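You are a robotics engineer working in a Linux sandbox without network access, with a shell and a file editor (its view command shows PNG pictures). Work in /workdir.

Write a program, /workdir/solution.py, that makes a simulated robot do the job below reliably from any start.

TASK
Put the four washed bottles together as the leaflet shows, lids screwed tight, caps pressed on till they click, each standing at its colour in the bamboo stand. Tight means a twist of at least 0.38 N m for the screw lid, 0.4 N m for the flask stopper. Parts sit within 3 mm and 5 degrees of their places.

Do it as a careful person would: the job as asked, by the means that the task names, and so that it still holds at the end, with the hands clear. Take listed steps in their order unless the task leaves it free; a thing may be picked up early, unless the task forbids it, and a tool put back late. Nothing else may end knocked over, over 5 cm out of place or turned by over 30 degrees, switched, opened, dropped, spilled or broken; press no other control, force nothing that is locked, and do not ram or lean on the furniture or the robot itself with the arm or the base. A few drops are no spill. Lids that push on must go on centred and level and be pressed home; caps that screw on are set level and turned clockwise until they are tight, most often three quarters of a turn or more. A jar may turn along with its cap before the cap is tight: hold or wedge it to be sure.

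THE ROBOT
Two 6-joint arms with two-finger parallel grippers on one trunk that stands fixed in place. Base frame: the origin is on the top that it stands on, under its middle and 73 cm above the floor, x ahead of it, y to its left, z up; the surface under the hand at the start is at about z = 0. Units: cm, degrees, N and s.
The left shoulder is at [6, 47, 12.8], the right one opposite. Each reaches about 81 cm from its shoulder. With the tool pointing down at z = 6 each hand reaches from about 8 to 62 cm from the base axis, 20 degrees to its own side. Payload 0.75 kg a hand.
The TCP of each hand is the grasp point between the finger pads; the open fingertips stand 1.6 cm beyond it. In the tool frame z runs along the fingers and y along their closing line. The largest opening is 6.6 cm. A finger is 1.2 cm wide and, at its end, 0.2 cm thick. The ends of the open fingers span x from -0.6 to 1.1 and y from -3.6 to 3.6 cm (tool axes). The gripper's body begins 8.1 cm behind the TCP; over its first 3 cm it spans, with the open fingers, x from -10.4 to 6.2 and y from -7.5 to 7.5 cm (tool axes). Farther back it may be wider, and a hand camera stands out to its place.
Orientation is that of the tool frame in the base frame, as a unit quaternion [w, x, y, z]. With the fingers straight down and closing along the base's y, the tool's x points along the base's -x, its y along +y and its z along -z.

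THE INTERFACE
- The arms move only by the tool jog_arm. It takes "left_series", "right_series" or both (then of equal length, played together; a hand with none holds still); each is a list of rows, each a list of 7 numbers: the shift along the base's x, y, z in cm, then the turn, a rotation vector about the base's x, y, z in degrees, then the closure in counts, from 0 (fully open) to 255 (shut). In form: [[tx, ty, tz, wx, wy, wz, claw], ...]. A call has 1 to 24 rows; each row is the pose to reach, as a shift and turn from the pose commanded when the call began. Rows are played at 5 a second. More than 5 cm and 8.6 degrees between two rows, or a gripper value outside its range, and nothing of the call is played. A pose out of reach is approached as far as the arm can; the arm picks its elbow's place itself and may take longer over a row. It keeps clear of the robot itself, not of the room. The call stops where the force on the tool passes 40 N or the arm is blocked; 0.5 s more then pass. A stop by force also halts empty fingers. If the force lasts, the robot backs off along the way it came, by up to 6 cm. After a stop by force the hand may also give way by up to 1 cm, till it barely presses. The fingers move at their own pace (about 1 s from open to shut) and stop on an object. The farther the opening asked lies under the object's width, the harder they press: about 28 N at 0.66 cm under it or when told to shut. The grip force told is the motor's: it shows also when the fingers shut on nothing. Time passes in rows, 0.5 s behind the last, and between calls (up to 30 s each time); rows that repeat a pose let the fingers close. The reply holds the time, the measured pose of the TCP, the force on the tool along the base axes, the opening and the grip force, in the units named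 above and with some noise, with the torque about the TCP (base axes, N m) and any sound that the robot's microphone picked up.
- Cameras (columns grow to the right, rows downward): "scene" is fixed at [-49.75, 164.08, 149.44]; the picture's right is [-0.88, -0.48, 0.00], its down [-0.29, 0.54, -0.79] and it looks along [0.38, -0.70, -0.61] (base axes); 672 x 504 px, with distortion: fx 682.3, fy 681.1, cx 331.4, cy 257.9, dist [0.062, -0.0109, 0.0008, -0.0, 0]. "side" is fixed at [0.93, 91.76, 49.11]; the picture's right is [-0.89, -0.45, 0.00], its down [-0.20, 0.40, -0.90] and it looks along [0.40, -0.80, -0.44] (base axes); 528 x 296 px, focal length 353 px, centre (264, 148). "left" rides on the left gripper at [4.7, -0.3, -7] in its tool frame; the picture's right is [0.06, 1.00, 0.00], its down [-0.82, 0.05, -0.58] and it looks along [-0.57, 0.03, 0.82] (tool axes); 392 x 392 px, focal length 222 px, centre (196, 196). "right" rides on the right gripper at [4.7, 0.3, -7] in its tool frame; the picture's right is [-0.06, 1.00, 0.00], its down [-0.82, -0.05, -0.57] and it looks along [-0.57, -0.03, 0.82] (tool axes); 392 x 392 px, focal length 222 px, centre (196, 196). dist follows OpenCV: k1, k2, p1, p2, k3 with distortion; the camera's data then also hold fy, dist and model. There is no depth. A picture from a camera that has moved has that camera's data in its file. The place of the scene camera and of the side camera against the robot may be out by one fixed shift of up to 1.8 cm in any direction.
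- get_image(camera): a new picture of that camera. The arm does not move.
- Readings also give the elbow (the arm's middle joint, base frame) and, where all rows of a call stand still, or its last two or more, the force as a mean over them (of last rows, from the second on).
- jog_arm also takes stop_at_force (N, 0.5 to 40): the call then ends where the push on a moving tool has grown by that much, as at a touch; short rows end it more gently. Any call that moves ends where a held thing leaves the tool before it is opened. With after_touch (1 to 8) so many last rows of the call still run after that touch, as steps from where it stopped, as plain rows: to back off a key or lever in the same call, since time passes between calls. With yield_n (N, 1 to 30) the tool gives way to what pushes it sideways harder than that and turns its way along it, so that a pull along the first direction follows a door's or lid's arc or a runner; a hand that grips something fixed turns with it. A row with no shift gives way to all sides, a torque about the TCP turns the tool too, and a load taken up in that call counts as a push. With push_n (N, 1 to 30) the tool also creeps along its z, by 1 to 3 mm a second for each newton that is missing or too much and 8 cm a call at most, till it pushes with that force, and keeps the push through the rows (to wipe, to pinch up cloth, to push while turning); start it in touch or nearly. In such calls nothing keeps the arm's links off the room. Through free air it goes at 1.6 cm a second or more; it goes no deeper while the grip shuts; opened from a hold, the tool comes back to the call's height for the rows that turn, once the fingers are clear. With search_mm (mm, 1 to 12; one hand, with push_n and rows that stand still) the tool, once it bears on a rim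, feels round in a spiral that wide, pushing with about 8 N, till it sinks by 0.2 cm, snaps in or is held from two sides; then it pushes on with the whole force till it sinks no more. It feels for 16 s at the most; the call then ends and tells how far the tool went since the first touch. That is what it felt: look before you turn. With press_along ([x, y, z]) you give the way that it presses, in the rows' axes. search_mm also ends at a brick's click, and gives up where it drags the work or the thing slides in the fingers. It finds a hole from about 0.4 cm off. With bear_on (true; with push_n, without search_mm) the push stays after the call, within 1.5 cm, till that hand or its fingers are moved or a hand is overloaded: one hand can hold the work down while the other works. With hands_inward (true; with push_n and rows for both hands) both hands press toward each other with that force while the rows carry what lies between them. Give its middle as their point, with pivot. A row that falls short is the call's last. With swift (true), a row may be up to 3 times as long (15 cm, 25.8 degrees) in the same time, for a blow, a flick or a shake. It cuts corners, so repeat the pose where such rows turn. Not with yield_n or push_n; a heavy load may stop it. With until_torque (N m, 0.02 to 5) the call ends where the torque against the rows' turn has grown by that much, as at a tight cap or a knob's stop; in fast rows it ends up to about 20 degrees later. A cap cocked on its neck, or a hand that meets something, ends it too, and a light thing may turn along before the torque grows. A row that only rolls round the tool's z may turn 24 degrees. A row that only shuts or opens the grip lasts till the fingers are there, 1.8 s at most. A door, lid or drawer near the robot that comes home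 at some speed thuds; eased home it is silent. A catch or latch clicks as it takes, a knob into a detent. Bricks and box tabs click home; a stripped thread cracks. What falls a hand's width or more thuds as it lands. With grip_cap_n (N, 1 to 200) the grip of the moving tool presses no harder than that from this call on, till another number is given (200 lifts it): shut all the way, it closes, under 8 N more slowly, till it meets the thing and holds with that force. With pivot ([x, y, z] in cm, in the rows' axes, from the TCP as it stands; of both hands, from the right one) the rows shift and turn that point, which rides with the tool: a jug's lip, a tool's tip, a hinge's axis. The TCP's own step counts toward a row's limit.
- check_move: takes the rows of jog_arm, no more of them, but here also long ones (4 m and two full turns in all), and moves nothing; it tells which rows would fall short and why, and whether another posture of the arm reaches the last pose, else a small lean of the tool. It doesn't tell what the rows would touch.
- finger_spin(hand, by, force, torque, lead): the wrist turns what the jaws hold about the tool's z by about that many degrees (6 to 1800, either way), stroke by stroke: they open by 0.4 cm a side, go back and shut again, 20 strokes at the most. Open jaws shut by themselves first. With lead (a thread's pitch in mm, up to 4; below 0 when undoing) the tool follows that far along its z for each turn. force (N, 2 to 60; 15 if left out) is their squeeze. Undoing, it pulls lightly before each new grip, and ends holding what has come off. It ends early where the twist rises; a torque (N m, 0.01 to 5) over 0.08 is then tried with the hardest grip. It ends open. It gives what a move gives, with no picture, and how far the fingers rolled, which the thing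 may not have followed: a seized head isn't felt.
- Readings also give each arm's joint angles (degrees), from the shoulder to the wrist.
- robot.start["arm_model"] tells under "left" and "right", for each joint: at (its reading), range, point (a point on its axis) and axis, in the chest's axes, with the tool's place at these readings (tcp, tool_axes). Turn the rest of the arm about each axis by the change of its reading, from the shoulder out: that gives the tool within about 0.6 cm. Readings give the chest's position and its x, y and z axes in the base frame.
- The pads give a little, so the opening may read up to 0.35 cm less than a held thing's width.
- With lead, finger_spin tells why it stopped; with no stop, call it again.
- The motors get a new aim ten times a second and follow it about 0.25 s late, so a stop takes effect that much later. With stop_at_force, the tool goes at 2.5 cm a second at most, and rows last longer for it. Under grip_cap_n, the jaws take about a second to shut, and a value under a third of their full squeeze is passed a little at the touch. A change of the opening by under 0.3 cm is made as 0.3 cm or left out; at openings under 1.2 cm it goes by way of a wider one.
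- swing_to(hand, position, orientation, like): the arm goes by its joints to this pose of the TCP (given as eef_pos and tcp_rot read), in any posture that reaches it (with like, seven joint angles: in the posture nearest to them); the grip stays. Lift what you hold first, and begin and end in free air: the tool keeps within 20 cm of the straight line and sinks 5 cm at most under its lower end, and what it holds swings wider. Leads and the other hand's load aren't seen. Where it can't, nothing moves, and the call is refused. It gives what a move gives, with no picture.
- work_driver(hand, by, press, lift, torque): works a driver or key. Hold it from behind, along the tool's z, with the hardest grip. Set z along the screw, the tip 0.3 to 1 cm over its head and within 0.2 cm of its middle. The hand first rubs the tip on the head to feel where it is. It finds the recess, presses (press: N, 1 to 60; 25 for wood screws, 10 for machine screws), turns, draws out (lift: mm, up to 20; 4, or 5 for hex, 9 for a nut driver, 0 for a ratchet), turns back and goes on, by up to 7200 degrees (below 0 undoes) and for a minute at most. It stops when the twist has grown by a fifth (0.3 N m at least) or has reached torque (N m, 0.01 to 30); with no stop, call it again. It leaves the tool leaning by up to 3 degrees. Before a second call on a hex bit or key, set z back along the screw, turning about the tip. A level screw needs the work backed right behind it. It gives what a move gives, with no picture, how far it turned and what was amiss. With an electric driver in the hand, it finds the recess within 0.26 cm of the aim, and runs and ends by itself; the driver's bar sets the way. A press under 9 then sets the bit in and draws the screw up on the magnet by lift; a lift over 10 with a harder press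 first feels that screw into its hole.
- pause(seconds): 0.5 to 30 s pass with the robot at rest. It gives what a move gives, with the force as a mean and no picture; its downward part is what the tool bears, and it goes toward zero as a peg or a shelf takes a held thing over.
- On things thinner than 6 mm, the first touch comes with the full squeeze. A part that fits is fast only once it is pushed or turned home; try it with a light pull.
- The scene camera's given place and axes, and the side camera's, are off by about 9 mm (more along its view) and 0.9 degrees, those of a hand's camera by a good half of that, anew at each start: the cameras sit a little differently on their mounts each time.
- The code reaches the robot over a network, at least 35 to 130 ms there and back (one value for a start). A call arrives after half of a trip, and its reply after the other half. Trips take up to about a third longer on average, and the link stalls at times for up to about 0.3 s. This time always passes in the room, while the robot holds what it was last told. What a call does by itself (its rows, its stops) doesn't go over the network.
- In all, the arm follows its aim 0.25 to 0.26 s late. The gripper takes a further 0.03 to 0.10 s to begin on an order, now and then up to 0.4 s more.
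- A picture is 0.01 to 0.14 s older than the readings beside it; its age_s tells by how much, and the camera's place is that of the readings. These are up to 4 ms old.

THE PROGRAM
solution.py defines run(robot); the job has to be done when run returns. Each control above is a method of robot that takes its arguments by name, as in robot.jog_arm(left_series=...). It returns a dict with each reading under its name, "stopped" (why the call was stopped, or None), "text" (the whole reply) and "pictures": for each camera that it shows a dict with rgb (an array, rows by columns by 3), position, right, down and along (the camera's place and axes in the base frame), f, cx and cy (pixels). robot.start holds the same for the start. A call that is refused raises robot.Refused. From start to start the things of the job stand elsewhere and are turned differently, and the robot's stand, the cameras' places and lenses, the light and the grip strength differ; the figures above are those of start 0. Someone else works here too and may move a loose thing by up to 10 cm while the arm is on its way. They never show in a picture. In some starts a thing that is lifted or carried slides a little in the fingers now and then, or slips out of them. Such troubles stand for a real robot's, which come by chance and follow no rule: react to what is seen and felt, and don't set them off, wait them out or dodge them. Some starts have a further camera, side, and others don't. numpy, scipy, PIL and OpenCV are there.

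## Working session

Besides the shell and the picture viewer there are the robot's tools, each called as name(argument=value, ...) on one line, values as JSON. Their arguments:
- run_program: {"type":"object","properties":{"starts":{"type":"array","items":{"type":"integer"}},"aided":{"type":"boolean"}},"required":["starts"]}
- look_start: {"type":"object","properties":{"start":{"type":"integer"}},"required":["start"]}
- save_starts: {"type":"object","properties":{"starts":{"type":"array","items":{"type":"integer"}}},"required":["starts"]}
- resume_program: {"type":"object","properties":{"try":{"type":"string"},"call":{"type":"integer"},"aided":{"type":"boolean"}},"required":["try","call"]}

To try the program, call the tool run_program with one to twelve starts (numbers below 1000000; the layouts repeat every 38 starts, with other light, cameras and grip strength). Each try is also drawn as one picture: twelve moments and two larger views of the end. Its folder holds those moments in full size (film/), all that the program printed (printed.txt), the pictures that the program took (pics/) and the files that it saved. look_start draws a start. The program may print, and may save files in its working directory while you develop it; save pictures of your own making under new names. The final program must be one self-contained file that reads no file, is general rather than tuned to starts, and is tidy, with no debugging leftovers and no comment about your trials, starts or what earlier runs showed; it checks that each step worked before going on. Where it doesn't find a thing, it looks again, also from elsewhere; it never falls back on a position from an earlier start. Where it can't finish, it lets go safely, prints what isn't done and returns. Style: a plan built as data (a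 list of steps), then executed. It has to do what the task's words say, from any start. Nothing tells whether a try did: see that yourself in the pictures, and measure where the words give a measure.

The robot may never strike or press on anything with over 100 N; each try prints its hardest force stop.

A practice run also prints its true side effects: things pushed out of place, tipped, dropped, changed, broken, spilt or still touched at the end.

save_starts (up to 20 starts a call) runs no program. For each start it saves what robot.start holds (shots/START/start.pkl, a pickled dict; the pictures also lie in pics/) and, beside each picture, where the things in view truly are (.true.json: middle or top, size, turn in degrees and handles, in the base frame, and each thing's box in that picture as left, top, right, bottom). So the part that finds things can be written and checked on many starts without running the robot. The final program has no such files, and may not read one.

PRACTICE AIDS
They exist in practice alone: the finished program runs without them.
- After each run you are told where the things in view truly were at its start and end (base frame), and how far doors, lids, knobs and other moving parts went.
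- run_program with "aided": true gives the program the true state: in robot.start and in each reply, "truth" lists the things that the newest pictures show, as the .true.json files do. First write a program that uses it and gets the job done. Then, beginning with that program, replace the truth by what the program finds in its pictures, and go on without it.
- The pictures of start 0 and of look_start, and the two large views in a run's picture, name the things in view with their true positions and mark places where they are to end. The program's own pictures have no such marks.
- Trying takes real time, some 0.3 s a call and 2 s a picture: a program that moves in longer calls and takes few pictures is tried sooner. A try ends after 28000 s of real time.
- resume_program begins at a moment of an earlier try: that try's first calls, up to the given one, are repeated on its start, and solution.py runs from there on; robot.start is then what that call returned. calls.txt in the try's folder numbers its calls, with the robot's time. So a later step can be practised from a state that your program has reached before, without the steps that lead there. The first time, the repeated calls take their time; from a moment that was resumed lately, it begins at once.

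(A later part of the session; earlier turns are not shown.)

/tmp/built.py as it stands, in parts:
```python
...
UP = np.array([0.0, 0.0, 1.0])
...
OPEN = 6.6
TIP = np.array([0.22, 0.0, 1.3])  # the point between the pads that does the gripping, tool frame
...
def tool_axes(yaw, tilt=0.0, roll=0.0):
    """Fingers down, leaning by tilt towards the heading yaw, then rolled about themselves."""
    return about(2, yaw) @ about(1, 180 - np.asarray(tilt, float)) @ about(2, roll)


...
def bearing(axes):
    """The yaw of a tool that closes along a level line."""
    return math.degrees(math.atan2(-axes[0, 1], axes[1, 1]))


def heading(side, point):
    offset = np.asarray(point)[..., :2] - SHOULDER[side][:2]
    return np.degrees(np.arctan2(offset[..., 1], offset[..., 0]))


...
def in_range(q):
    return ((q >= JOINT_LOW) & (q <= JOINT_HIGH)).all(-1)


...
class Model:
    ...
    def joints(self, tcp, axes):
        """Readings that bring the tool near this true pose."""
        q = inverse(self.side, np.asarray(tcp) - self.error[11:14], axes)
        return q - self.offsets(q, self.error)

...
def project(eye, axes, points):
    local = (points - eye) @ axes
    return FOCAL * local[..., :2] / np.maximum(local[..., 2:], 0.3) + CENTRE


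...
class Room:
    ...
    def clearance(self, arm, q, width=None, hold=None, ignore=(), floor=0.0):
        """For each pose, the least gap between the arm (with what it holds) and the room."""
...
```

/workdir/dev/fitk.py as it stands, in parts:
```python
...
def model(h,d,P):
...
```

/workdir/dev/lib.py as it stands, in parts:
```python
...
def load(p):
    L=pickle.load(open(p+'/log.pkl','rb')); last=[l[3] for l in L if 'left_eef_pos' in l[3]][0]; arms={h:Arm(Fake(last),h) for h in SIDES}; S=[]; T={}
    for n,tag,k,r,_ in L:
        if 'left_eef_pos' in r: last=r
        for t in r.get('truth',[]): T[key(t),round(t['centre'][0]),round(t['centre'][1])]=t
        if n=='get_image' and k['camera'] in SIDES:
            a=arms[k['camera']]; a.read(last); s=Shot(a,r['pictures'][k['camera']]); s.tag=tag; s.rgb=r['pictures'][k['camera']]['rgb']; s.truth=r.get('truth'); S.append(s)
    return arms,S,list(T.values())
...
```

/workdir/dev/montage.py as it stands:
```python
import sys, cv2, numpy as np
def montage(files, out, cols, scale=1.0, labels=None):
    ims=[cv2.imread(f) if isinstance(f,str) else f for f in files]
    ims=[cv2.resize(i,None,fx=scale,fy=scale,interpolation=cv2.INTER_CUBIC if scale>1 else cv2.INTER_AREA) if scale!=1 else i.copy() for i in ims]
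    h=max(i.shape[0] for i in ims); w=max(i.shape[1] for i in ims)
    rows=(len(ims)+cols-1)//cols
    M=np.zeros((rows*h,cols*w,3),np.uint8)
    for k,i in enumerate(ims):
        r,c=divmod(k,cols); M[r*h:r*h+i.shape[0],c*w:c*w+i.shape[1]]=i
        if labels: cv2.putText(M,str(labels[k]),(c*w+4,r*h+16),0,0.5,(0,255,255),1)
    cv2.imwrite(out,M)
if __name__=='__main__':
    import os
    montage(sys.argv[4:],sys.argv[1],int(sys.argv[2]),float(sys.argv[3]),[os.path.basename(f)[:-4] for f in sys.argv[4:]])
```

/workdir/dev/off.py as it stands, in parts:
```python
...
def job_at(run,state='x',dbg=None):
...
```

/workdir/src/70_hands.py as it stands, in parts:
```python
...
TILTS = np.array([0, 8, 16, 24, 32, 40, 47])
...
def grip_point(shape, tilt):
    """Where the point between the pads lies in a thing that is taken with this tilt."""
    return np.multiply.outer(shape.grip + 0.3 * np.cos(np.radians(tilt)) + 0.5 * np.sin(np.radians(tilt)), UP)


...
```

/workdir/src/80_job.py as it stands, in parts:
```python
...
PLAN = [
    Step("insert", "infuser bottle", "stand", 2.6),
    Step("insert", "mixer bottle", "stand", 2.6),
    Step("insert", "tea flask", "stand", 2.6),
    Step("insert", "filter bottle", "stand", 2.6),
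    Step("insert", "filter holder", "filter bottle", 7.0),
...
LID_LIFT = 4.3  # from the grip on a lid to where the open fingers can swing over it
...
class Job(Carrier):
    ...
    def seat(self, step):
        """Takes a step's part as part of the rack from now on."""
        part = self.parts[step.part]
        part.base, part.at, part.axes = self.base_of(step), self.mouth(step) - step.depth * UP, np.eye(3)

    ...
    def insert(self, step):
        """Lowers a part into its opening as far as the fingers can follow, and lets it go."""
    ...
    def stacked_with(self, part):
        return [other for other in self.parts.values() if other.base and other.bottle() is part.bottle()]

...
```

```bash
cd /workdir; cat src/30_see.py
```

```text
# --------------------------------------------------------------------------- measuring in pictures

FOCAL, CENTRE, SIZE = 222.3, 195.5, 392
HUES = {"green": (132, 32, .28), "blue": (220, 22, .33), "red": (357, 15, .42), "yellow": (46, 8, .5), "wood": (32, 9, .26)}


def project(eye, axes, points):
    local = (points - eye) @ axes
    return FOCAL * local[..., :2] / np.maximum(local[..., 2:], 0.3) + CENTRE


def sample(layer, pixels):
    """Values of a picture layer between its pixels."""
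    flat = np.clip(pixels.reshape(-1, 2), -2, SIZE + 1).astype(np.float32)
    grid = np.vstack([flat, np.zeros((256 - len(flat) % 256, 2), np.float32)]).reshape(-1, 256, 2)
    values = cv2.remap(layer, grid[..., 0], grid[..., 1], cv2.INTER_LINEAR, borderMode=cv2.BORDER_CONSTANT)
    return values.reshape(-1, *layer.shape[2:])[:len(flat)].reshape(*pixels.shape[:-1], *layer.shape[2:])


def blurred(layer, sigma):
    return cv2.GaussianBlur(layer.astype(np.float32), (0, 0), sigma)


def ramp(value, low, high):
    return np.clip((value - low) / (high - low), 0, 1).astype(np.float32)


def ridges(image):
    """For each pixel on an edge, the doubled angle of its normal as a vector up to 1 long."""
    right, down = (cv2.Sobel(image, cv2.CV_32F, *way, scale=0.25) for way in ((1, 0), (0, 1)))
    xx, xy, yy = (right * right).sum(2), (right * down).sum(2), (down * down).sum(2)
    power = xx + yy + 1e-9
    weight = power / cv2.dilate(power, np.ones((3, 3), np.uint8)) / (power + 0.06 ** 2)
    return np.dstack([(xx - yy) * weight, 2 * xy * weight])


def finger_corners(width, way):
    """One finger as its camera sees it: outer edge, the two corners of the tip, inner edge (tool frame)."""
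    return np.array([[1.437, 1.758, -2.0], [0.715, 0.18, 1.6], [0.715, 0, 1.6], [-0.267, 0, 1.6],
                     [-2.498, 0.618, -4.5]]) * [1, way, 1] + [0, way * width / 2, 0]


class View:
    """What a hand camera can see at these joint readings, past fingers that are this far apart."""

    def __init__(self, model, q, width):
        self.model, self.q, self.width = model, q, width
        self.eye, self.axes = model.camera(q)
        self.mask_fingers()

    def mask_fingers(self):
        free = np.ones((SIZE, SIZE), np.uint8)
        for way in (-1, 1):
            outer, *tip, inner = project(*self.model.mount(), finger_corners(self.width, way))
            beyond = inner + unit(inner - tip[-1]) * 500
            side = CENTRE + way * 900
            cv2.fillPoly(free, [np.int32([(side, outer[1]), outer, *tip, beyond, (side, beyond[1])])], 0)
        free[[0, -1]] = free[:, [0, -1]] = 0
        self.free = cv2.erode(free, np.ones((7, 7), np.uint8))

    def pixels(self, points):
        return project(self.eye, self.axes, points)

    def shows(self, points):
        return (sample(self.free, self.pixels(points)) > 0.9) & ((points - self.eye) @ self.axes[:, 2] > 2)

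    def rays(self, pixels):
        return np.concatenate([(pixels - CENTRE) / FOCAL, np.ones(pixels.shape[:-1] + (1,))], -1) @ self.axes.T

    def on_level(self, pixels, height):
        rays = self.rays(pixels)
        return self.eye + rays * ((height - self.eye[2]) / np.minimum(rays[..., 2:], -0.05))

    def shift(self, step):
        self.eye, self.axes = self.eye + step[:3], spin(step[3:]) @ self.axes


class Shot(View):
    """A picture of a hand camera, with the table's colour made white."""

    def __init__(self, arm, picture):
        eye, axes, slope = slopes(lambda q: arm.model.camera(q, np.zeros(20)), arm.q)
        told = np.array(picture["position"]), np.c_[picture["right"], picture["down"], picture["along"]]
        weight = 1 / np.repeat([0.03, 0.08], 3)
        slope, miss = slope * weight[:, None], difference(*told, eye, axes) * weight
        super().__init__(arm.model, arm.q + np.linalg.solve(slope.T @ slope + np.eye(6) / 0.2 ** 2, slope.T @ miss), arm.width)
        rgb = picture["rgb"]
        soft = blurred(rgb, 1.0)
        high, low = soft.max(2), soft.min(2)
        grey = (high - low < 0.35 * high) & (high < 250) & (self.free > 0)
        grey &= high >= np.percentile(high[grey], 40) if grey.sum() > 500 else False
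        white = np.median(soft[grey], 0) if grey.any() else np.full(3, 180, np.float32)
        self.image = blurred(rgb / white, 0.7)
        self.ridges = ridges(self.image)
        hue, strength, value = cv2.split(cv2.cvtColor(blurred(rgb / white, 0.8), cv2.COLOR_RGB2HSV))
        tints = {colour: ramp(np.abs((hue - middle + 180) % 360 - 180), spread * 1.25, spread * 0.75)
                 * ramp(strength, least - 0.08, least + 0.08) * ramp(value, 0.06, 0.14)
                 for colour, (middle, spread, least) in HUES.items()}
        tints["wood"] *= ramp(strength, 0.76, 0.66)
        tints["black"] = ramp(value, 0.62, 0.48) * ramp(strength * value, 0.12, 0.07)
        busy = np.sqrt(blurred((value - blurred(value, 2)) ** 2, 1.6))
        tints["plain"] = ramp(strength * value, 0.14, 0.08) * ramp(busy, 0.012, 0.035)
        self.tints = {colour: (layer * 255).astype(np.uint8) for colour, layer in tints.items()}

    def tint(self, colour):
        return self.tints[colour] * np.float32(1 / 255)


def normals_of(eye, axes, points, tangents):
    pixels = project(eye, axes, points)
    along = unit(project(eye, axes, points + 0.01 * tangents) - pixels)
    return pixels, np.c_[-along[:, 1], along[:, 0]]


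def profiles(layer, pixels, normals, reach):
    """A layer's values across each edge, in half pixels, averaged a little along it."""
    steps = np.arange(-reach - 1, reach + 1.01, 0.5)
    line = pixels[:, None] + steps[:, None] * normals[:, None]
    along = np.c_[-normals[:, 1], normals[:, 0]][:, None]
    return steps[1:-1], sum(sample(layer, line + k * along) for k in (-1, 0, 1)) / 3


def peaks(steps, contrast):
    """Place and height of the best peak in each row, nearer ones preferred; height 0 if there is none."""
    inner = contrast[:, 1:-1]
    local = (inner >= contrast[:, :-2]) & (inner >= contrast[:, 2:])
    best = (inner * local * (1 - 0.6 * (steps[1:-1] / steps[-1]) ** 2)).argmax(1)
    rows = np.arange(len(best))
    left, top, right = (contrast[rows, best + k] for k in range(3))
    place = steps[best + 1] + 0.25 * np.clip((left - right) / np.minimum(left - 2 * top + right, -1e-9), -1, 1)
    return place, top * local[rows, best]


def visible_outline(shot, thing, others):
    """The edge points of a thing that should show in a picture, and their tangents (world frame)."""
    eye = thing.to_own(shot.eye)
    points, tangents = thing.shape.outline(eye, 3.5 * np.linalg.norm(eye) / FOCAL)
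    keep = shot.shows(thing.to_world(points))
    keep[keep] = ~thing.shape.hides(points[keep], eye, -0.04)
    points, tangents = thing.to_world(points[keep]), tangents[keep] @ thing.axes.T
    keep = ~hidden(shot, points, [other for other in others if other is not thing])
    return points[keep], tangents[keep]


def hidden(shot, points, things, margin=0.12):
    out = np.zeros(len(points), bool)
    rays = unit(points - shot.eye)
    for thing in things:
        middle = thing.to_world([0, 0, thing.shape.height / 2]) - shot.eye
        size = math.hypot(thing.shape.radius, thing.shape.height / 2) + margin
        near = (rays @ middle) ** 2 > middle @ middle - size ** 2
        if near.any():
            out[near] |= thing.shape.hides(thing.to_own(points[near]), thing.to_own(shot.eye), margin)
    return out


class Edges:
    """Where the outline of a thing was found in a picture, searched within reach pixels."""

    def __init__(self, shot, thing, others, reach):
        self.shot, self.thing = shot, thing
        points, tangents = visible_outline(shot, thing, others)
        pixels, normals = normals_of(shot.eye, shot.axes, points, tangents)
        steps, values = profiles(shot.image, pixels, normals, reach)
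        place, contrast = peaks(steps, np.linalg.norm(values[:, 2:] - values[:, :-2], axis=2))
        found = pixels + place[:, None] * normals
        keep = (contrast > 0.025) & (sample(shot.free, found) > 0.9)
        self.expected, self.points = len(points), thing.to_own(points[keep])
        self.normals, self.found, self.trust = normals[keep], found[keep], np.minimum(contrast[keep] / 0.1, 1)

    def misses(self):
        """World points, their misses in pixels, and how these grow as the points move."""
        shot, points = self.shot, self.thing.to_world(self.points)
        pixels = shot.pixels(points)
        depth = np.maximum((points - shot.eye) @ shot.axes[:, 2], 0.3)
        growth = np.c_[self.normals * FOCAL, -(self.normals * (pixels - CENTRE)).sum(1)] / depth[:, None]
        return points, ((pixels - self.found) * self.normals).sum(1), growth @ shot.axes.T

    def weights(self, miss, scale):
        return self.trust / (1 + (miss / scale) ** 2) / 0.8 ** 2

    def agreement(self):
        """How many of the expected edge points lie on an edge, and their share."""
        count = float((self.trust * (np.abs(self.misses()[1]) < 0.9)).sum())
        return count, count / max(self.expected, 1)


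def motion_rows(points, growth, pivot):
    return np.hstack([growth, np.radians(np.cross(points - pivot, growth))])


def fit(shots, thing, others, freedom, pivot=None, reaches=(5, 3, 2, 1.5)):
    """Moves a thing onto its edges. freedom's rows are the motions allowed, each one standard error long.

    Returns how many edge points agree in the end, their share, and the variance left of each freedom.
    """
    pivot = (thing.at if pivot is None else pivot).copy()
    freedom = np.asarray(freedom, float)
    used = np.zeros(len(freedom))
    for reach in reaches:
        found = [Edges(shot, thing, others, reach) for shot in shots]
        for _ in range(3):
            normal, pull = np.eye(len(freedom)), used.copy()
            for edges in found:
                points, miss, growth = edges.misses()
                rows = motion_rows(points, growth, pivot) @ freedom.T
                weighted = rows.T * edges.weights(miss, reach / 3.5)
                normal, pull = normal + weighted @ rows, pull + weighted @ miss
            step = -np.linalg.solve(normal, pull)
            thing.shift(step @ freedom, pivot)
            used, pivot = used + step, pivot + (step @ freedom)[:3]
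    count = sum(edges.agreement()[0] for edges in found)
    return count, count / max(sum(edges.expected for edges in found), 1), np.diag(np.linalg.inv(normal))


def lock(shot, thing, others, span):
    """Shifts a thing on its level, by up to span, to where its outline lies best on edges. Returns how well (up to 1)."""
    step = np.linalg.norm(thing.to_world([0, 0, thing.shape.height]) - shot.eye) / FOCAL
    for span, step in ((span, max(step, span / 16)), (1.2 * max(step, span / 16), step / 2)):
        points, tangents = visible_outline(shot, thing, others)
        if len(points) < 8:
            return 0.0
        points, tangents = points[::len(points) // 120 + 1], tangents[::len(points) // 120 + 1]
        x, y = normals_of(shot.eye, shot.axes, points, tangents)[1].T
        steps = np.arange(-round(span / step), round(span / step) + 1) * step
        shifts = np.stack(np.meshgrid(steps, steps, [0.0]), -1).reshape(-1, 3)
        pixels = shot.pixels(points + shifts[:, None])
        matches = ((sample(shot.ridges, pixels) * np.c_[x * x - y * y, 2 * x * y]).sum(2) * sample(shot.free, pixels)).mean(1)
        best = (matches - 0.04 * (shifts ** 2).sum(1) / span ** 2).argmax()
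        thing.at = thing.at + shifts[best]
    return float(matches[best])


def anneal(score, starts, spread, rng, rounds=7, keep=25):
    """Random search for the best score, beginning with these candidates and narrowing as it goes."""
    for step in range(rounds):
        best = starts[np.argsort(-score(starts))[:keep]]
        jitter = rng.normal(size=(30 * keep, starts.shape[1])) * spread * 0.72 ** step
        starts = np.vstack([best, np.repeat(best, 30, 0) + jitter])
    values = score(starts)
    return starts[values.argmax()], values.max()


# --------------------------------------------------------------------------- calibrating the arms

def fit_mount(shots):
    """Finds the camera's place on its gripper from the outline of the fingers."""
    model = shots[0].model
    corners = [(finger_corners(shots[0].width, way), way) for way in (-1, 1)]
    points, tangents = joined([(edge[0], edge[1] * way) for c, way in corners for edge in (
        stroke(c[2], c[3], 5, 0.22), stroke(c[3], c[4], 24, 0.04), stroke(c[0], c[1], 24, 0.06))])
    greys = [shot.image.mean(2) for shot in shots]
    soft = blurred(np.clip(np.max(greys, 0), 0.3, 0.65), 2)
    shifts = np.stack(np.meshgrid(*[np.arange(-1.35, 1.36, 0.15)] * 3), -1).reshape(-1, 1, 3)
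    normals = normals_of(model.lens, model.lens_axes, points, tangents)[1]
    pixels = np.clip(project(model.lens + shifts, model.lens_axes, points), 5, SIZE - 6)
    error = np.zeros(20)
    error[14:17] = shifts[(sample(soft, pixels + 4 * normals) - sample(soft, pixels - 4 * normals)).sum(1).argmax(), 0]
    for reach in (8, 5, 3, 2, 2, 2):
        lens, axes = model.mount(error)
        pixels, normals = normals_of(lens, axes, points, tangents)
        depth = (points - lens) @ axes[:, 2]
        growth = (np.c_[normals * FOCAL, -(normals * (pixels - CENTRE)).sum(1)] / depth[:, None]) @ axes.T
        rows = motion_rows(points, growth, lens)
        normal = np.diag(Model.SPREAD[14:] ** -2.0)
        pull = normal @ error[14:]
        for grey in greys:
            steps, values = profiles(grey, pixels, normals, reach)
            place, contrast = peaks(steps, (values[:, 2:] - values[:, :-2]) * (values[:, :-2] < 0.7))
            good = (contrast > 0.05) & (pixels > reach + 2).all(1) & (pixels < SIZE - reach - 3).all(1)
            weighted = rows.T * good / (1 + (place * 4 / reach) ** 2) / (0.1 * len(greys))
            normal, pull = normal + weighted @ rows, pull + weighted @ place
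        error[14:] -= np.linalg.solve(normal, pull)
    model.error[14:] = model.prior[14:] = error[14:]
    model.prior_weight[14:, 14:] = normal
    for shot in shots:
        shot.mask_fingers()


def spot_stand(shot, stand, doubt, rng):
    """Finds the stand by its colours, then turns and shifts the picture's camera to fit its edges.

    doubt is how far (degrees) the camera may be turned. A stand not yet found is put where it is seen.
    """
    shape, top = stand.shape, stand.shape.height
    along = np.linspace(-17, 17, 11)
    layers = [(blurred(shot.tint("wood"), 1.5), [(x, y, top) for x in along for y in (-2.7, 0.3, 3.6)], 1.0),
              (blurred(shot.tint("wood"), 1.5), [(x, y, 2) for x in along for y in (-8, 8)]
               + [(x, y, 2) for x in (-21, 21) for y in (-3, -1, 1, 3)], -1.0)]
    layers += [(blurred(shot.tint(colour), 2.5), [(x + d, shape.MARK_Y, top) for d in (-1.5, 0, 1.5)], 3.0)
               for colour, (x, _) in shape.HOLES.items()]
    wrist = shot.model.tool(shot.q)[3]

    def score(guess):
        turn = np.swapaxes(spin(guess[:, 3:]), 1, 2)
        total = -0.5 * (guess[:, 3:] ** 2).sum(1) / doubt ** 2
        for layer, points, weight in layers:
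            world = np.array(points) @ about(2, -guess[:, 2]) + np.c_[guess[:, :2], np.zeros(len(guess))][:, None]
            total += weight * sample(layer, shot.pixels((world - wrist) @ np.swapaxes(turn, 1, 2) + wrist)).sum(1)
        return total

    count = 5000
    turns = rng.normal(size=(count, 3)) * doubt
    if stand.at is None:
        wood = np.argwhere(cv2.erode(shot.tint("wood") * shot.free, np.ones((3, 3))) > 0.7)[:, ::-1]
        if len(wood) < 300:
            return 0
        places = np.c_[shot.on_level(wood[rng.integers(len(wood), size=count)].astype(float), top)[:, :2],
                       rng.uniform(-180, 180, count)]
        turns *= 0.3
    else:
        yaw = math.degrees(math.atan2(stand.axes[1, 0], stand.axes[0, 0]))
        places = np.r_[stand.at[:2], yaw] + rng.normal(size=(count, 3)) * 0.4 * doubt
    spread = np.r_[1.5, 1.5, 4, np.full(3, doubt * 0.5)] * (1 if stand.at is None else 0.6)
    guess = anneal(score, np.c_[places, turns], spread, rng, rounds=9)[0]
    seen = Thing(stand.name, stand.colour, shape, np.r_[guess[:2], 0], about(2, guess[2]))
    flat = seen.at, seen.axes
    seen.shift(np.r_[0, 0, 0, -guess[3:]], wrist)
    agreeing, share, _ = fit([shot], seen, [], np.diag([1, 1, 1, 3, 3, 3]), shot.eye, (8, 6, 4, 3, 2, 1.5))
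    if agreeing < 70 or share < 0.42:
        return 0
    if stand.at is None:
        stand.at, stand.axes = flat
    shot.eye, shot.axes = stand.to_world(seen.to_own(shot.eye)), stand.axes @ seen.axes.T @ shot.axes
    return agreeing


def adjust(shots, things, reaches):
    """Fits the arms' errors, the cameras' poses and the things' places on the table to all edges at once."""
    models = list({shot.model.side: shot.model for shot in shots}.values())
    blocks, size = {}, 0
    for item, length in [(m, 20) for m in models] + [(t, 3) for t in things] + [(s, 6) for s in shots]:
        blocks[id(item)], size = np.arange(size, size + length), size + length
    stray = np.repeat([0.06, 0.12], 3)
    for reach in reaches:
        found = [Edges(shot, thing, things, reach) for shot in shots for thing in things
                 if shot.shows(thing.to_world([[0, 0, 0], [0, 0, thing.shape.height], [8, 0, 3], [-8, 0, 3]])).any()]
        for turn in range(3):
            normal, pull = np.eye(size) * 1e-3, np.zeros(size)

            def add(items, rows, miss, weights):
                index = np.concatenate([blocks[id(item)] for item in items])
                normal[np.ix_(index, index)] += (rows.T * weights) @ rows
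                pull[index] += (rows.T * weights) @ miss

            for edges in found:
                points, miss, growth = edges.misses()
                rows = np.hstack([motion_rows(points, growth, edges.thing.at)[:, [0, 1, 5]],
                                  -motion_rows(points, growth, edges.shot.eye)])
                add([edges.thing, edges.shot], rows, miss, edges.weights(miss, reach / 3.5))
            for shot in shots:
                eye, axes, slope = slopes(lambda error: shot.model.camera(shot.q, error), shot.model.error)
                miss = difference(shot.eye, shot.axes, eye, axes)
                shot.stray = np.linalg.norm(miss / stray)
                add([shot.model, shot], np.hstack([-slope, np.eye(6)]), miss, stray ** -2 / (1 + (shot.stray / 6) ** 2))
            for model in models:
                index = blocks[id(model)]
                normal[np.ix_(index, index)] += model.prior_weight
                pull[index] += model.prior_weight @ (model.error - model.prior)
            step = -np.linalg.solve(normal, pull)
            for model in models:
                model.error += step[blocks[id(model)]]
            for thing in things:
                x, y, yaw = step[blocks[id(thing)]]
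                thing.shift(np.array([x, y, 0, 0, 0, yaw]), thing.at)
            for shot in shots:
                shot.shift(step[blocks[id(shot)]])


def fit_arms(shots, stand):
    """Fits the arms' errors and the stand's place to the camera poses that spot_stand found."""
    models = list({shot.model.side: shot.model for shot in shots}.values())
    size, stray = 20 * len(models) + 3, np.repeat([0.15, 0.3], 3)
    for turn in range(8):
        normal, pull = np.eye(size) * 1e-3, np.zeros(size)
        for shot in shots:
            eye, axes, slope = slopes(lambda error: shot.model.camera(shot.q, error), shot.model.error)
            miss = difference(shot.eye, shot.axes, eye, axes)
            rows = np.zeros((6, size))
            first = 20 * models.index(shot.model)
            rows[:, first:first + 20] = -slope
            rows[:, -3:] = np.c_[np.eye(6)[:, :2], np.r_[np.radians(np.cross(UP, shot.eye - stand.at)), UP]]
            shot.stray = np.linalg.norm(miss / stray)
            weighted = rows.T * stray ** -2 / (1 + (shot.stray / max(4, 60 / 2 ** turn)) ** 2)
            normal, pull = normal + weighted @ rows, pull + weighted @ miss
        for k, model in enumerate(models):
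            normal[20 * k:20 * k + 20, 20 * k:20 * k + 20] += model.prior_weight
            pull[20 * k:20 * k + 20] += model.prior_weight @ (model.error - model.prior)
        step = -np.linalg.solve(normal, pull)
        for k, model in enumerate(models):
            model.error += step[20 * k:20 * k + 20]
        poses = [(stand.to_own(shot.eye), stand.axes.T @ shot.axes) for shot in shots]
        stand.shift(np.array([step[-3], step[-2], 0, 0, 0, step[-1]]), stand.at)
        for shot, (eye, axes) in zip(shots, poses):
            shot.eye, shot.axes = stand.to_world(eye), stand.axes @ axes
```

```bash
cd /workdir/runs/032_start0; ls; awk '$1>=470 && $1<=625 || /state/' notes.txt | grep -v twist | cut -c1-170 | sed -n 8,80p
```

```text
calls.txt
dbg
film
film.png
log.txt
notes.txt
pics
printed.txt
solution.py
state_00.pkl
state_01.pkl
state_02.pkl
state_03.pkl
state_04.pkl
state_05.pkl
state_06.pkl
state_07.pkl
state_08.pkl
state_09.pkl
state_10.pkl
state_11.pkl
state_12.pkl
state_13.pkl
state_14.pkl
state_15.pkl
state_16.pkl
state_17.pkl
state_18.pkl
state_19.pkl
truth.txt
== state 07 call 256 cpu 21
== state 08 call 279 cpu 22
== state 09 call 318 cpu 24
== state 10 call 340 cpu 25
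== state 11 call 359 cpu 26
== state 12 call 429 cpu 29
 473  619.6 run down stopper left 15.86 70 0.09 [-0.15 -0.12 -0.08]
 478  627.0 measure stopper [0.20 -0.04 -0.06] 0.59 63.49 0.93 
 482  634.7 run down stopper left 16.20 70 0.14 [-0.27 -0.18 -0.07]
 487  642.1 measure stopper [0.08 0.02 -0.11] 0.56 64.24 0.93 
 493  651.6 run down stopper left 15.53 70 0.10 [-0.26 -0.15 -0.05]
 498  659.1 measure stopper [-0.02 0.03 -0.05] 0.62 63.25 0.92 
 502  666.5 run down stopper left 16.35 70 0.12 [-0.38 -0.30 -0.04]
 507  673.4 measure stopper [0.05 0.01 -0.05] 0.64 63.43 0.93 
 511  680.9 run down stopper left 16.22 70 0.12 [-0.36 -0.29 -0.05]
 515  686.9 measure stopper [0.01 0.02 -0.10] 0.61 65.75 0.95 
 519  694.3 run down stopper left 15.80 70 0.13 [-0.15 -0.18 -0.11]
 524  701.1 measure stopper [-0.02 -0.00 -0.07] 0.64 64.11 0.93 
 528  708.8 run down stopper left 15.98 70 0.38 [-0.24 -0.32 -0.07]
 533  715.6 measure stopper [0.07 0.02 -0.09] 0.60 62.68 0.91 
== state 13 call 549 cpu 32
 549  734.3 STEP blue lid
 549  734.3 plan blue lid 3.78 left 24.00 None
 551  738.2 measure blue lid [0.06 0.03 0.01] 0.57 111.60 0.75 | true [0.39 0.08 -0.01] tilt 0 yaw 118.0
 554  741.0 measure blue lid [0.30 -0.13 -0.01] 0.48 109.56 0.65 | true [0.09 0.22 -0.00] tilt 0 yaw 118.0
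 556  741.9 measure blue lid [-0.00 -0.04 0.05] 0.50 108.94 0.70 | true [0.09 0.25 -0.05] tilt 0 yaw 118.0
 557  743.6 gripped blue lid 5.60 5.80 [0.10 0.02 -0.08]
 559  745.0 held blue lid [0.19 -0.00 -0.11] [0.05 0.71 -0.02] 0.82 | true [0.23 0.07 -0.07] tilt 0 yaw 118.0
 561  749.1 held blue lid [0.02 -0.00 -0.01] [0.00 0.09 -0.00] 0.75 | true [0.41 0.18 0.02] tilt 1 yaw 79.0
 561  749.1 measure mixer bottle [-0.20 -0.21 0.08] 0.51 44.85 0.68 | true [0.39 0.29 -0.08] tilt 0 yaw -50.0
 564  751.6 held blue lid [-0.00 -0.00 0.00] [0.04 -0.06 -0.02] 0.75 | true [0.43 0.17 0.04] tilt 1 yaw 78.0
 564  751.6 measure mixer bottle [-0.07 0.07 0.05] 0.50 54.77 0.75 | true [0.47 0.22 -0.13] tilt 0 yaw -50.0
 568  755.6 lower blue lid [-0.01 0.05 0.30] [6.20 -8.60 2.10]
 569  756.6 set on [0.03 0.05 -0.93]
 572  759.1 measure mixer bottle [0.03 0.00 0.04] 0.53 46.61 0.76 | true [0.44 0.22 -0.17] tilt 0 yaw -50.0
 572  759.1 inspect blue lid [0.00 0.04 -0.11] 0.42 0.50 106.90 0.73 | true [0.45 0.17 -0.06] tilt 0 yaw 78.0
 575  768.0 measure blue lid [-0.08 0.12 -0.07] 0.51 132.72 0.87 | true [0.51 0.10 -0.09] tilt 0 yaw 78.0
 580  777.0 run down blue lid right 39.78 100 0.12 [0.35 0.06 -0.28]
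 585  785.0 measure blue lid [0.12 0.20 -0.09] 0.48 129.46 0.85 | true [0.49 0.10 -0.10] tilt 0 yaw -20.0
 589  793.1 run down blue lid right 40.19 100 0.08 [0.29 -0.04 -0.14]
 594  801.2 measure blue lid [-0.05 0.08 -0.05] 0.61 131.33 0.87 | true [0.54 0.02 -0.15] tilt 0 yaw -119.0
 599  810.2 run down blue lid right 39.73 100 0.14 [0.49 -0.11 -0.07]
 605  818.7 measure blue lid [-0.21 -0.08 -0.14] 0.41 124.36 0.85 | true [0.56 0.10 -0.12] tilt 0 yaw 142.0
 609  826.9 run down blue lid right 40.13 100 0.10 [0.37 0.03 -0.14]
 614  835.1 measure blue lid [0.08 0.10 -0.09] 0.52 127.24 0.84 | true [0.58 0.10 -0.13] tilt 0 yaw 44.0
 620  844.9 run down blue lid right 40.07 110 0.32 [0.43 -0.04 -0.15]
 625  851.9 measure blue lid [0.03 0.03 -0.15] 0.41 118.81 0.77 | true [0.55 0.07 -0.08] tilt 0 yaw -65.0
== state 14 call 638 cpu 35
== state 15 call 716 cpu 38
== state 16 call 760 cpu 40
== state 17 call 786 cpu 41
== state 18 call 817 cpu 42
== state 19 call 843 cpu 43
```

```bash
cd /workdir/runs/032_start0; python3 - <<'E'
import ast
last={}
for l in open('truth.txt'):
    n,T=ast.literal_eval(l)
    if n<340 or n>640: continue
    for name,c,s,t,y in T:
        if c is None: continue
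        if 'infuser' in name or 'sieve' in name or 'fruit' in name or 'stand' in name:
            k=(name,tuple(s))
            v=(tuple(round(x,1) for x in c),t)
            if k not in last or max(abs(a-b) for a,b in zip(last[k][0],v[0]))>0.25 or abs(last[k][1]-t)>2: print(n,name,v); last[k]=v
E
```

```text
340 bamboo bottle stand ((42.9, 5.3, 1.7), 0)
340 infuser bottle ((40.8, -7.9, 8.8), 0)
340 fruit basket ((40.8, -7.8, 13.2), 0)
340 pip sieve ((29.1, 12.2, 1.3), 0)
349 pip sieve ((29.0, 12.2, 4.2), 0)
351 pip sieve ((40.9, -8.0, 21.3), 0)
354 pip sieve ((40.8, -8.0, 19.8), 0)
359 pip sieve ((40.8, -7.9, 18.4), 0)
605 infuser bottle ((39.4, -7.3, 9.2), 15)
605 fruit basket ((38.4, -6.8, 13.4), 15)
605 pip sieve ((32.2, -14.5, 1.3), 0)
614 infuser bottle ((40.9, -8.0, 8.8), 0)
614 fruit basket ((41.0, -8.0, 13.2), 0)
```

```bash
cd /workdir/runs/032_start0; awk '$1>=570 && $1<=615' log.txt | cut -c1-190; ls dbg | awk -F_ '$1>=575 && $1<=625' | grep jpg; python3 /workdir/dev/montage.py /tmp/m.png 3 0.7 dbg/0575_measure.jpg dbg/0594_measure.jpg dbg/0605_measure.jpg
```

```text
570 t757.5 jog_arm left rows 1 {} p [41.92, 0.29, 17.16] F [4.4, -5.9, 2.4] T [0.1, 0.16, -0.04] w 6.6 None 
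571 t759.1 jog_arm left rows 5 {} p [41.53, 1.38, 22.3] F [0.1, 0.5, -3.4] T [-0.15, -0.06, 0.0] w 6.6 None 
573 t763.6 jog_arm left rows 18 {} p [24.49, 47.43, 33.21] F [4.0, -0.2, 2.7] T [0.01, -0.18, -0.04] w 6.6 None 
574 t768.0 jog_arm right rows 19 {} p [42.15, 0.36, 21.62] F [-7.5, -7.2, -3.4] T [-0.14, 0.03, 0.04] w 6.55 None 
576 t769.1 jog_arm right rows 2 {} p [42.16, 0.51, 21.24] F [4.9, 4.5, 2.0] T [-0.1, 0.06, 0.13] w 6.55 None 
577 t770.9 jog_arm right rows 6 {} p [42.23, 0.42, 17.06] F [4.9, 3.2, 1.0] T [-0.14, 0.04, 0.12] w 6.55 None 
578 t771.7 jog_arm right rows 1 {} p [42.19, 0.44, 17.38] F [-0.3, 0.3, -3.6] T [0.14, -0.09, -0.06] w 6.55 None 
579 t773.2 jog_arm right rows 1 {} p [42.16, 0.44, 17.58] F [0.5, 2.4, 0.4] T [0.14, -0.05, -0.09] w 5.67 None 
580 t777.0 jog_arm right rows 16 {'push_n': 11, 'press_along': [0.0, 0.0, -1.0]} p [41.16, 1.33, 17.07] F [-4.6, -9.0, 13.5] T [-0.53, -0.01, 0.12] w 5.7 None 
581 t778.0 jog_arm right rows 1 {} p [40.81, 1.56, 15.03] F [-0.2, 0.6, 1.0] T [0.02, -0.02, 0.08] w 6.6 None 
582 t779.8 jog_arm right rows 6 {} p [41.09, 1.22, 19.78] F [-5.2, -9.9, -3.4] T [0.11, -0.03, 0.08] w 6.6 None 
583 t780.7 jog_arm right rows 1 {} p [41.02, 1.37, 21.74] F [4.8, 10.1, 3.2] T [-0.1, 0.15, -0.08] w 6.6 None 
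584 t785.0 jog_arm right rows 18 {} p [42.24, 0.33, 21.58] F [-8.4, -6.8, -3.2] T [0.03, -0.13, -0.12] w 6.6 None 
586 t786.2 jog_arm right rows 2 {} p [42.33, 0.79, 20.71] F [1.7, 1.0, 2.7] T [-0.15, 0.05, 0.1] w 6.6 None 
587 t787.8 jog_arm right rows 5 {} p [42.25, 0.72, 17.34] F [6.9, 5.1, 1.4] T [-0.13, 0.09, 0.06] w 6.6 None 
588 t789.2 jog_arm right rows 1 {} p [42.33, 0.67, 17.35] F [1.2, 2.3, -0.1] T [0.04, -0.12, -0.12] w 5.6 None 
589 t793.1 jog_arm right rows 16 {'push_n': 11, 'press_along': [0.0, 0.0, -1.0]} p [41.28, 1.45, 16.95] F [-5.1, -10.4, 12.2] T [-0.42, -0.02, 0.08] w 5.6 None 
590 t794.2 jog_arm right rows 1 {} p [40.98, 1.72, 15.03] F [-0.2, 1.0, 2.1] T [-0.2, -0.03, -0.14] w 6.6 None 
591 t796.0 jog_arm right rows 6 {} p [41.26, 1.58, 19.51] F [-5.5, -10.0, -4.0] T [0.05, -0.11, 0.07] w 6.6 None 
592 t797.0 jog_arm right rows 1 {} p [41.08, 1.61, 21.44] F [3.0, 6.6, 1.0] T [-0.13, 0.07, -0.06] w 6.6 None 
593 t801.2 jog_arm right rows 18 {} p [42.27, 0.55, 21.47] F [-8.3, -6.9, -3.2] T [0.06, -0.14, -0.09] w 6.6 None 
595 t802.4 jog_arm right rows 2 {} p [42.3, 0.78, 20.62] F [1.9, 0.8, 2.8] T [-0.13, 0.07, 0.09] w 6.6 None 
596 t804.0 jog_arm right rows 5 {} p [42.32, 0.86, 17.65] F [7.9, 6.3, 1.7] T [-0.15, 0.06, 0.1] w 6.6 None 
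597 t804.9 jog_arm right rows 1 {} p [42.26, 0.71, 17.46] F [0.8, 1.5, -0.2] T [0.09, -0.08, -0.15] w 6.6 None 
598 t806.4 jog_arm right rows 1 {} p [42.23, 0.7, 17.46] F [1.1, 1.5, -0.3] T [0.08, 0.01, -0.03] w 5.7 None 
599 t810.2 jog_arm right rows 16 {'push_n': 11, 'press_along': [0.0, 0.0, -1.0]} p [41.4, 1.41, 17.16] F [-1.1, -7.5, 8.0] T [-0.22, -0.36, 0.14] w 5.7 None heard: thud
600 t811.1 jog_arm right rows 1 {} p [41.1, 1.63, 17.11] F [0.3, -3.0, 9.2] T [-0.59, 0.23, 0.05] w 6.58 None 
601 t812.7 jog_arm right rows 5 {} p [40.7, 1.79, 18.2] F [-5.0, -9.6, -2.6] T [0.11, -0.12, 0.08] w 6.6 None 
602 t813.7 jog_arm right rows 2 {} p [40.99, 1.63, 20.81] F [0.0, 0.2, -2.0] T [-0.04, 0.08, -0.06] w 6.6 None 
603 t814.5 jog_arm right rows 1 {} p [40.99, 1.64, 21.79] F [5.7, 11.3, 3.2] T [-0.12, 0.13, -0.14] w 6.6 None 
604 t818.7 jog_arm right rows 18 {} p [42.31, 0.57, 21.63] F [-8.3, -7.7, -3.9] T [0.03, -0.13, -0.08] w 6.6 None 
606 t820.1 jog_arm right rows 3 {} p [41.97, 0.74, 20.54] F [9.0, 7.9, 2.3] T [-0.15, 0.03, 0.1] w 6.6 None 
607 t821.6 jog_arm right rows 5 {} p [41.95, 0.71, 17.05] F [4.3, 5.6, 1.7] T [-0.14, 0.08, 0.11] w 6.6 None 
608 t823.1 jog_arm right rows 1 {} p [42.02, 0.6, 17.04] F [5.5, 4.3, 1.8] T [-0.12, 0.13, 0.1] w 5.67 None 
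609 t826.9 jog_arm right rows 16 {'push_n': 11, 'press_along': [0.0, 0.0, -1.0]} p [41.03, 1.46, 16.65] F [-4.1, -9.8, 12.9] T [-0.5, -0.08, 0.1] w 5.65 None 
610 t827.9 jog_arm right rows 1 {} p [40.63, 1.7, 14.74] F [-0.1, 1.0, 2.3] T [-0.11, 0.02, -0.06] w 6.6 None 
611 t829.7 jog_arm right rows 6 {} p [40.73, 1.58, 19.23] F [-4.3, -9.7, -3.6] T [0.1, -0.1, 0.06] w 6.6 None 
612 t830.5 jog_arm right rows 1 {} p [40.83, 1.45, 21.39] F [5.1, 11.1, 4.1] T [-0.11, 0.16, -0.08] w 6.6 None 
613 t835.1 jog_arm right rows 20 {} p [42.23, 0.7, 21.14] F [-9.5, -7.6, -3.9] T [0.04, -0.13, -0.12] w 6.6 None 
615 t836.2 jog_arm right rows 2 {} p [42.25, 0.95, 19.77] F [4.3, 2.5, 2.7] T [-0.15, 0.07, 0.1] w 6.6 None 
0575_measure.jpg
0585_measure.jpg
0594_measure.jpg
0605_measure.jpg
0614_measure.jpg
0625_measure.jpg
```

View /tmp/m.png

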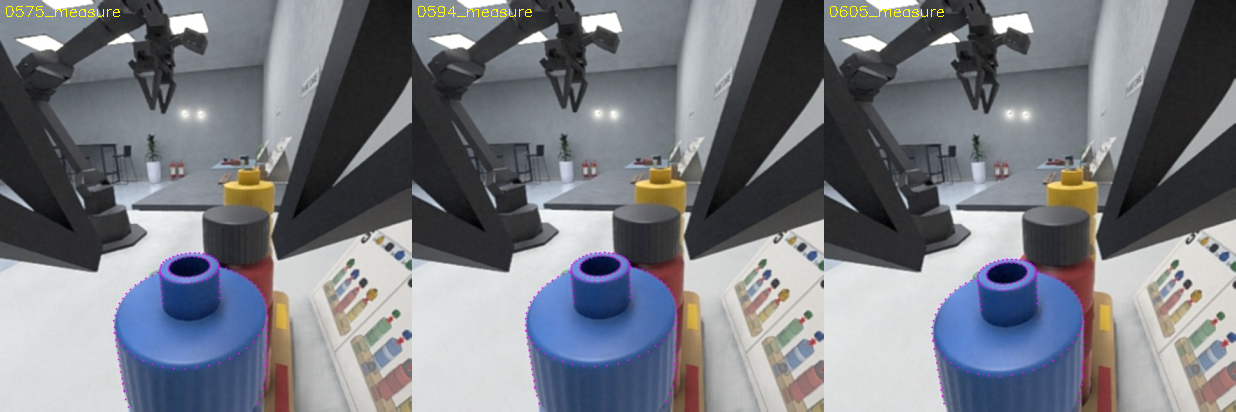

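```bash
cd /workdir; cat dev/off.py; ls view pics | head -60
```

```text
from lib import *
class FR:
    def __init__(s):
        s.start=pickle.load(open(glob.glob('/workdir/shots/*/start.pkl')[0],'rb'))
def job_at(run,state='x',dbg=None):
    job=Job(FR()); S=pickle.load(open(f'/workdir/runs/{run}/state_{state}.pkl','rb'))
    T={t.name:t for t in job.room.things}
    for n,(at,axes,base) in S['things'].items(): T[n].at,T[n].axes,T[n].base=at,axes,base and T[base]
    for a,(e,c,lag,held) in zip(job.arms,S['arms']):
        a.model.error=e; a.q=job.polar(a,*PARKED)
        if held: a.held=Hold(T[held[0]],held[1],held[2],.8)
    job.room.leaflet,job.room.clutter,job.room.span=S['room']
    if dbg:
        D=pickle.load(open(sorted(glob.glob(f'/workdir/runs/{run}/dbg/*.pkl'))[-1] if dbg=='last' else f'/workdir/runs/{run}/dbg/{dbg}.pkl','rb'))
        a=[a for a in job.arms if a.side==D['side']][0]; a.q,a.width=D['q'],D['width']; job.arm=a
    return job
def pic_of(run,n):
    calls=[int(l.split()[0]) for l in open(run+'/calls.txt') if 'get_image' in l]; P=sorted(glob.glob(run+'/pics/*.png'),key=lambda p:int(os.path.basename(p).split('_')[0]))
    return P[len(P)-len(calls)+calls.index(n)]
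def shot_of(run,tag):
    D=pickle.load(open(f'{run}/dbg/{tag}.pkl','rb')); p=pic_of(run,D['n']); pic=json.load(open(p[:-3]+'json')); pic['rgb']=cv2.imread(p)[...,::-1].copy()
    job=Job(FR()); T={t.name:t for t in job.room.things}
    for n,(at,axes,base) in D['things'].items(): T[n].at,T[n].axes,T[n].base=at,axes,base and T[base]
    a=[a for a in job.arms if a.side==D['side']][0]; a.q,a.width,a.model.error=D['q'],D['width'],D['error']
    if D['held']: a.held=Hold(T[D['held'][0]],*D['held'][1:])
    job.arm=a
    return job,Shot(a,pic),T[D['name']],D
pics:

view:
a.png
b.png
c.png
```

```bash
cd /workdir; python3 - <<'E'
import sys; sys.path.insert(0,'/workdir/dev')
from off import *
import glob
# find picture with the leaflet largest: use the run's dbg pictures
run='/workdir/runs/032_start0'
P=sorted(glob.glob(run+'/pics/*.png'),key=lambda p:int(os.path.basename(p).split('_')[0]))
job=job_at('032_start0','00'); foot,ax=job.room.leaflet
best=[]
for p in P:
    d=json.load(open(p[:-3]+'json'))
    if 'left' not in p and 'right' not in p: continue
    eye=np.array(d['position']); A=np.c_[d['right'],d['down'],d['along']]
    C=np.array([(0,y,0) for y in(-20,20)]+[(14,y,25) for y in (-20,20)])@ax.T+foot
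    u=project(eye,A,C)
    ins=((u>-30)&(u<420)).all(1).sum()
    best.append((ins,cv2.contourArea(cv2.convexHull(np.clip(u,0,392).astype(np.float32))),p))
best.sort(reverse=True); print(best[:4])
print(sorted(best,key=lambda b:-b[1])[:3])
E
ls start0/pics
```

```text
[(np.int64(4), 65235.548631381185, '/workdir/runs/032_start0/pics/205_left.png'), (np.int64(4), 61367.562197169405, '/workdir/runs/032_start0/pics/217_left.png'), (np.int64(4), 59093.58172012432, '/workdir/runs/032_start0/pics/424_left.png'), (np.int64(4), 58573.45895947254, '/workdir/runs/032_start0/pics/416_left.png')]
[(np.int64(3), 68187.48620422861, '/workdir/runs/032_start0/pics/419_left.png'), (np.int64(3), 67479.02003762289, '/workdir/runs/032_start0/pics/212_left.png'), (np.int64(2), 67292.90524670423, '/workdir/runs/032_start0/pics/461_left.png')]
000_left.json
000_left.png
000_right.json
000_right.png
000_scene.json
000_scene.png
000_side.json
000_side.png
```

```bash
cd /workdir; python3 - <<'E'
import sys; sys.path.insert(0,'/workdir/dev')
from off import *
job=job_at('032_start0','00'); foot,ax=job.room.leaflet
p='/workdir/runs/032_start0/pics/205_left.png'
im=cv2.imread(p)[::-1,::-1]
cv2.imwrite('/tmp/m.png',cv2.resize(im,None,fx=2.6,fy=2.6,interpolation=cv2.INTER_CUBIC))
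E
```

```text
(no output)
```

View /tmp/m.png

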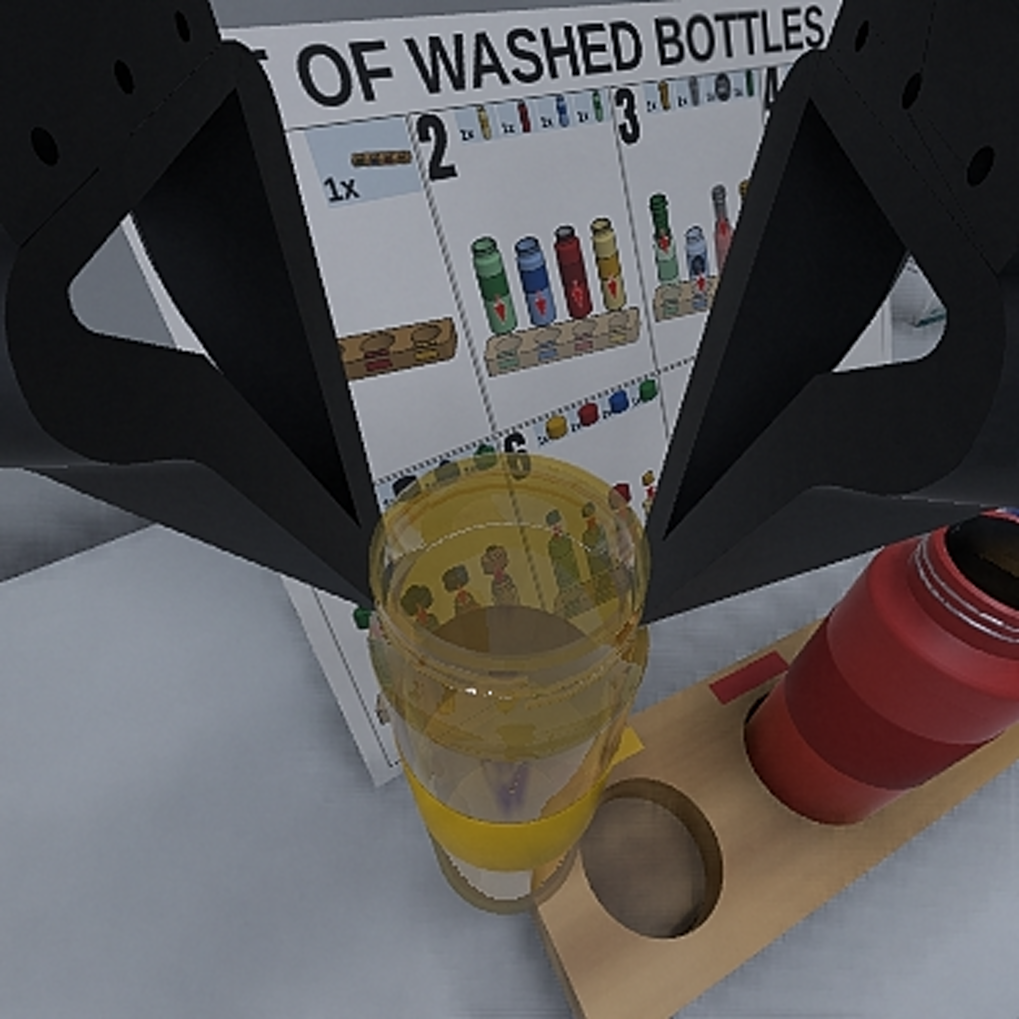

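```bash
cd /workdir; cat dev/lib.py | head -20; cat > /tmp/t1.py <<'E'
import sys; sys.path.insert(0,'/workdir/dev')
from off import *
np.set_printoptions(precision=1,suppress=True,linewidth=220)
job=job_at('032_start0','13'); step=replace(PLAN[13],depth=.8); job.seat(step); part=job.parts['blue lid']
print(part.at, job.stand.at, bearing(job.stand.axes))
for arm in job.arms:
    for tilt in TILTS[:-1]:
        yaws=np.arange(150,-151,-10)
        axes = tool_axes(heading(arm.side, part.at) + yaws, tilt)
        tcp = part.at + grip_point(part.shape, tilt) - axes @ TIP
        q = np.array([arm.model.joints(tcp, axes), arm.model.joints(tcp + LID_LIFT * UP, axes)])
        good = (in_range(q) & (q[..., 2] > 36) & (np.abs(q[..., 3:]) < [70, 110, 150]).all(-1)).all(0)
        if good.any():
            print(arm.side,tilt,yaws[good][[0,-1]],job.room.clearance(arm,q[0][good],OPEN,ignore=job.stacked_with(part)), 'q2',q[1,good,2].max().round())
E
python3 /tmp/t1.py
```

```text
import sys,glob,json,pickle,os,time
sys.path.insert(0,'/workdir/dev')
_src=''.join(open(f).read() for f in sorted(glob.glob('/workdir/src/*.py')))
open('/tmp/built.py','w').write(_src); exec(compile(_src,'/tmp/built.py','exec'))
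from montage import montage
np.set_printoptions(precision=2,suppress=True,linewidth=190,floatmode='fixed',sign=' ')
def key(t):
    n=t['name']
    if n=='screw lid': n={5.6:'green lid',5.8:'blue lid',5.4:'yellow lid'}.get(t['size'][0],n)
    return n
def tours():
    D={}
    for p in sorted(glob.glob('/workdir/runs/01[56]_start*'))+sorted(glob.glob('/workdir/tours/*')):
        if os.path.exists(p+'/log.pkl'): D[int(p.split('start')[1])]=p
    return dict(sorted(D.items()))
class Fake:
    def __init__(s,r): s.start=r
def load(p):
    L=pickle.load(open(p+'/log.pkl','rb')); last=[l[3] for l in L if 'left_eef_pos' in l[3]][0]; arms={h:Arm(Fake(last),h) for h in SIDES}; S=[]; T={}
    for n,tag,k,r,_ in L:
[ 41.8   0.7  15.0] [ 42.7   5.1   0.0] 82.67190768856464
left 24 [ 40 -40] [ 0.5  0.2  0.2  0.4  0.8  1.4  2.1  2.2  2.2] q2 51.0
left 32 [ 50 -50] [ 0.5  0.4  0.0 -0.1 -0.1  0.2  0.7  1.4  1.1  1.1  1.1] q2 65.0
left 40 [ 60 -60] [-0.2  0.6  0.4 -0.2 -0.5 -0.6 -0.4  0.0  0.3 -0.1 -0.1 -0.1 -0.2] q2 76.0
right 24 [ 30 -20] [ 1.4  1.4  1.6  1.9  1.1  0.5] q2 45.0
right 32 [ 40 -40] [ 0.3  0.3  0.3  0.5  1.0  0.4 -0.1 -0.4 -0.3] q2 61.0
right 40 [ 50 -50] [-0.5 -0.9 -0.9 -0.9 -0.6  0.0 -0.3 -0.7 -0.8 -0.5  0.1] q2 72.0
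```

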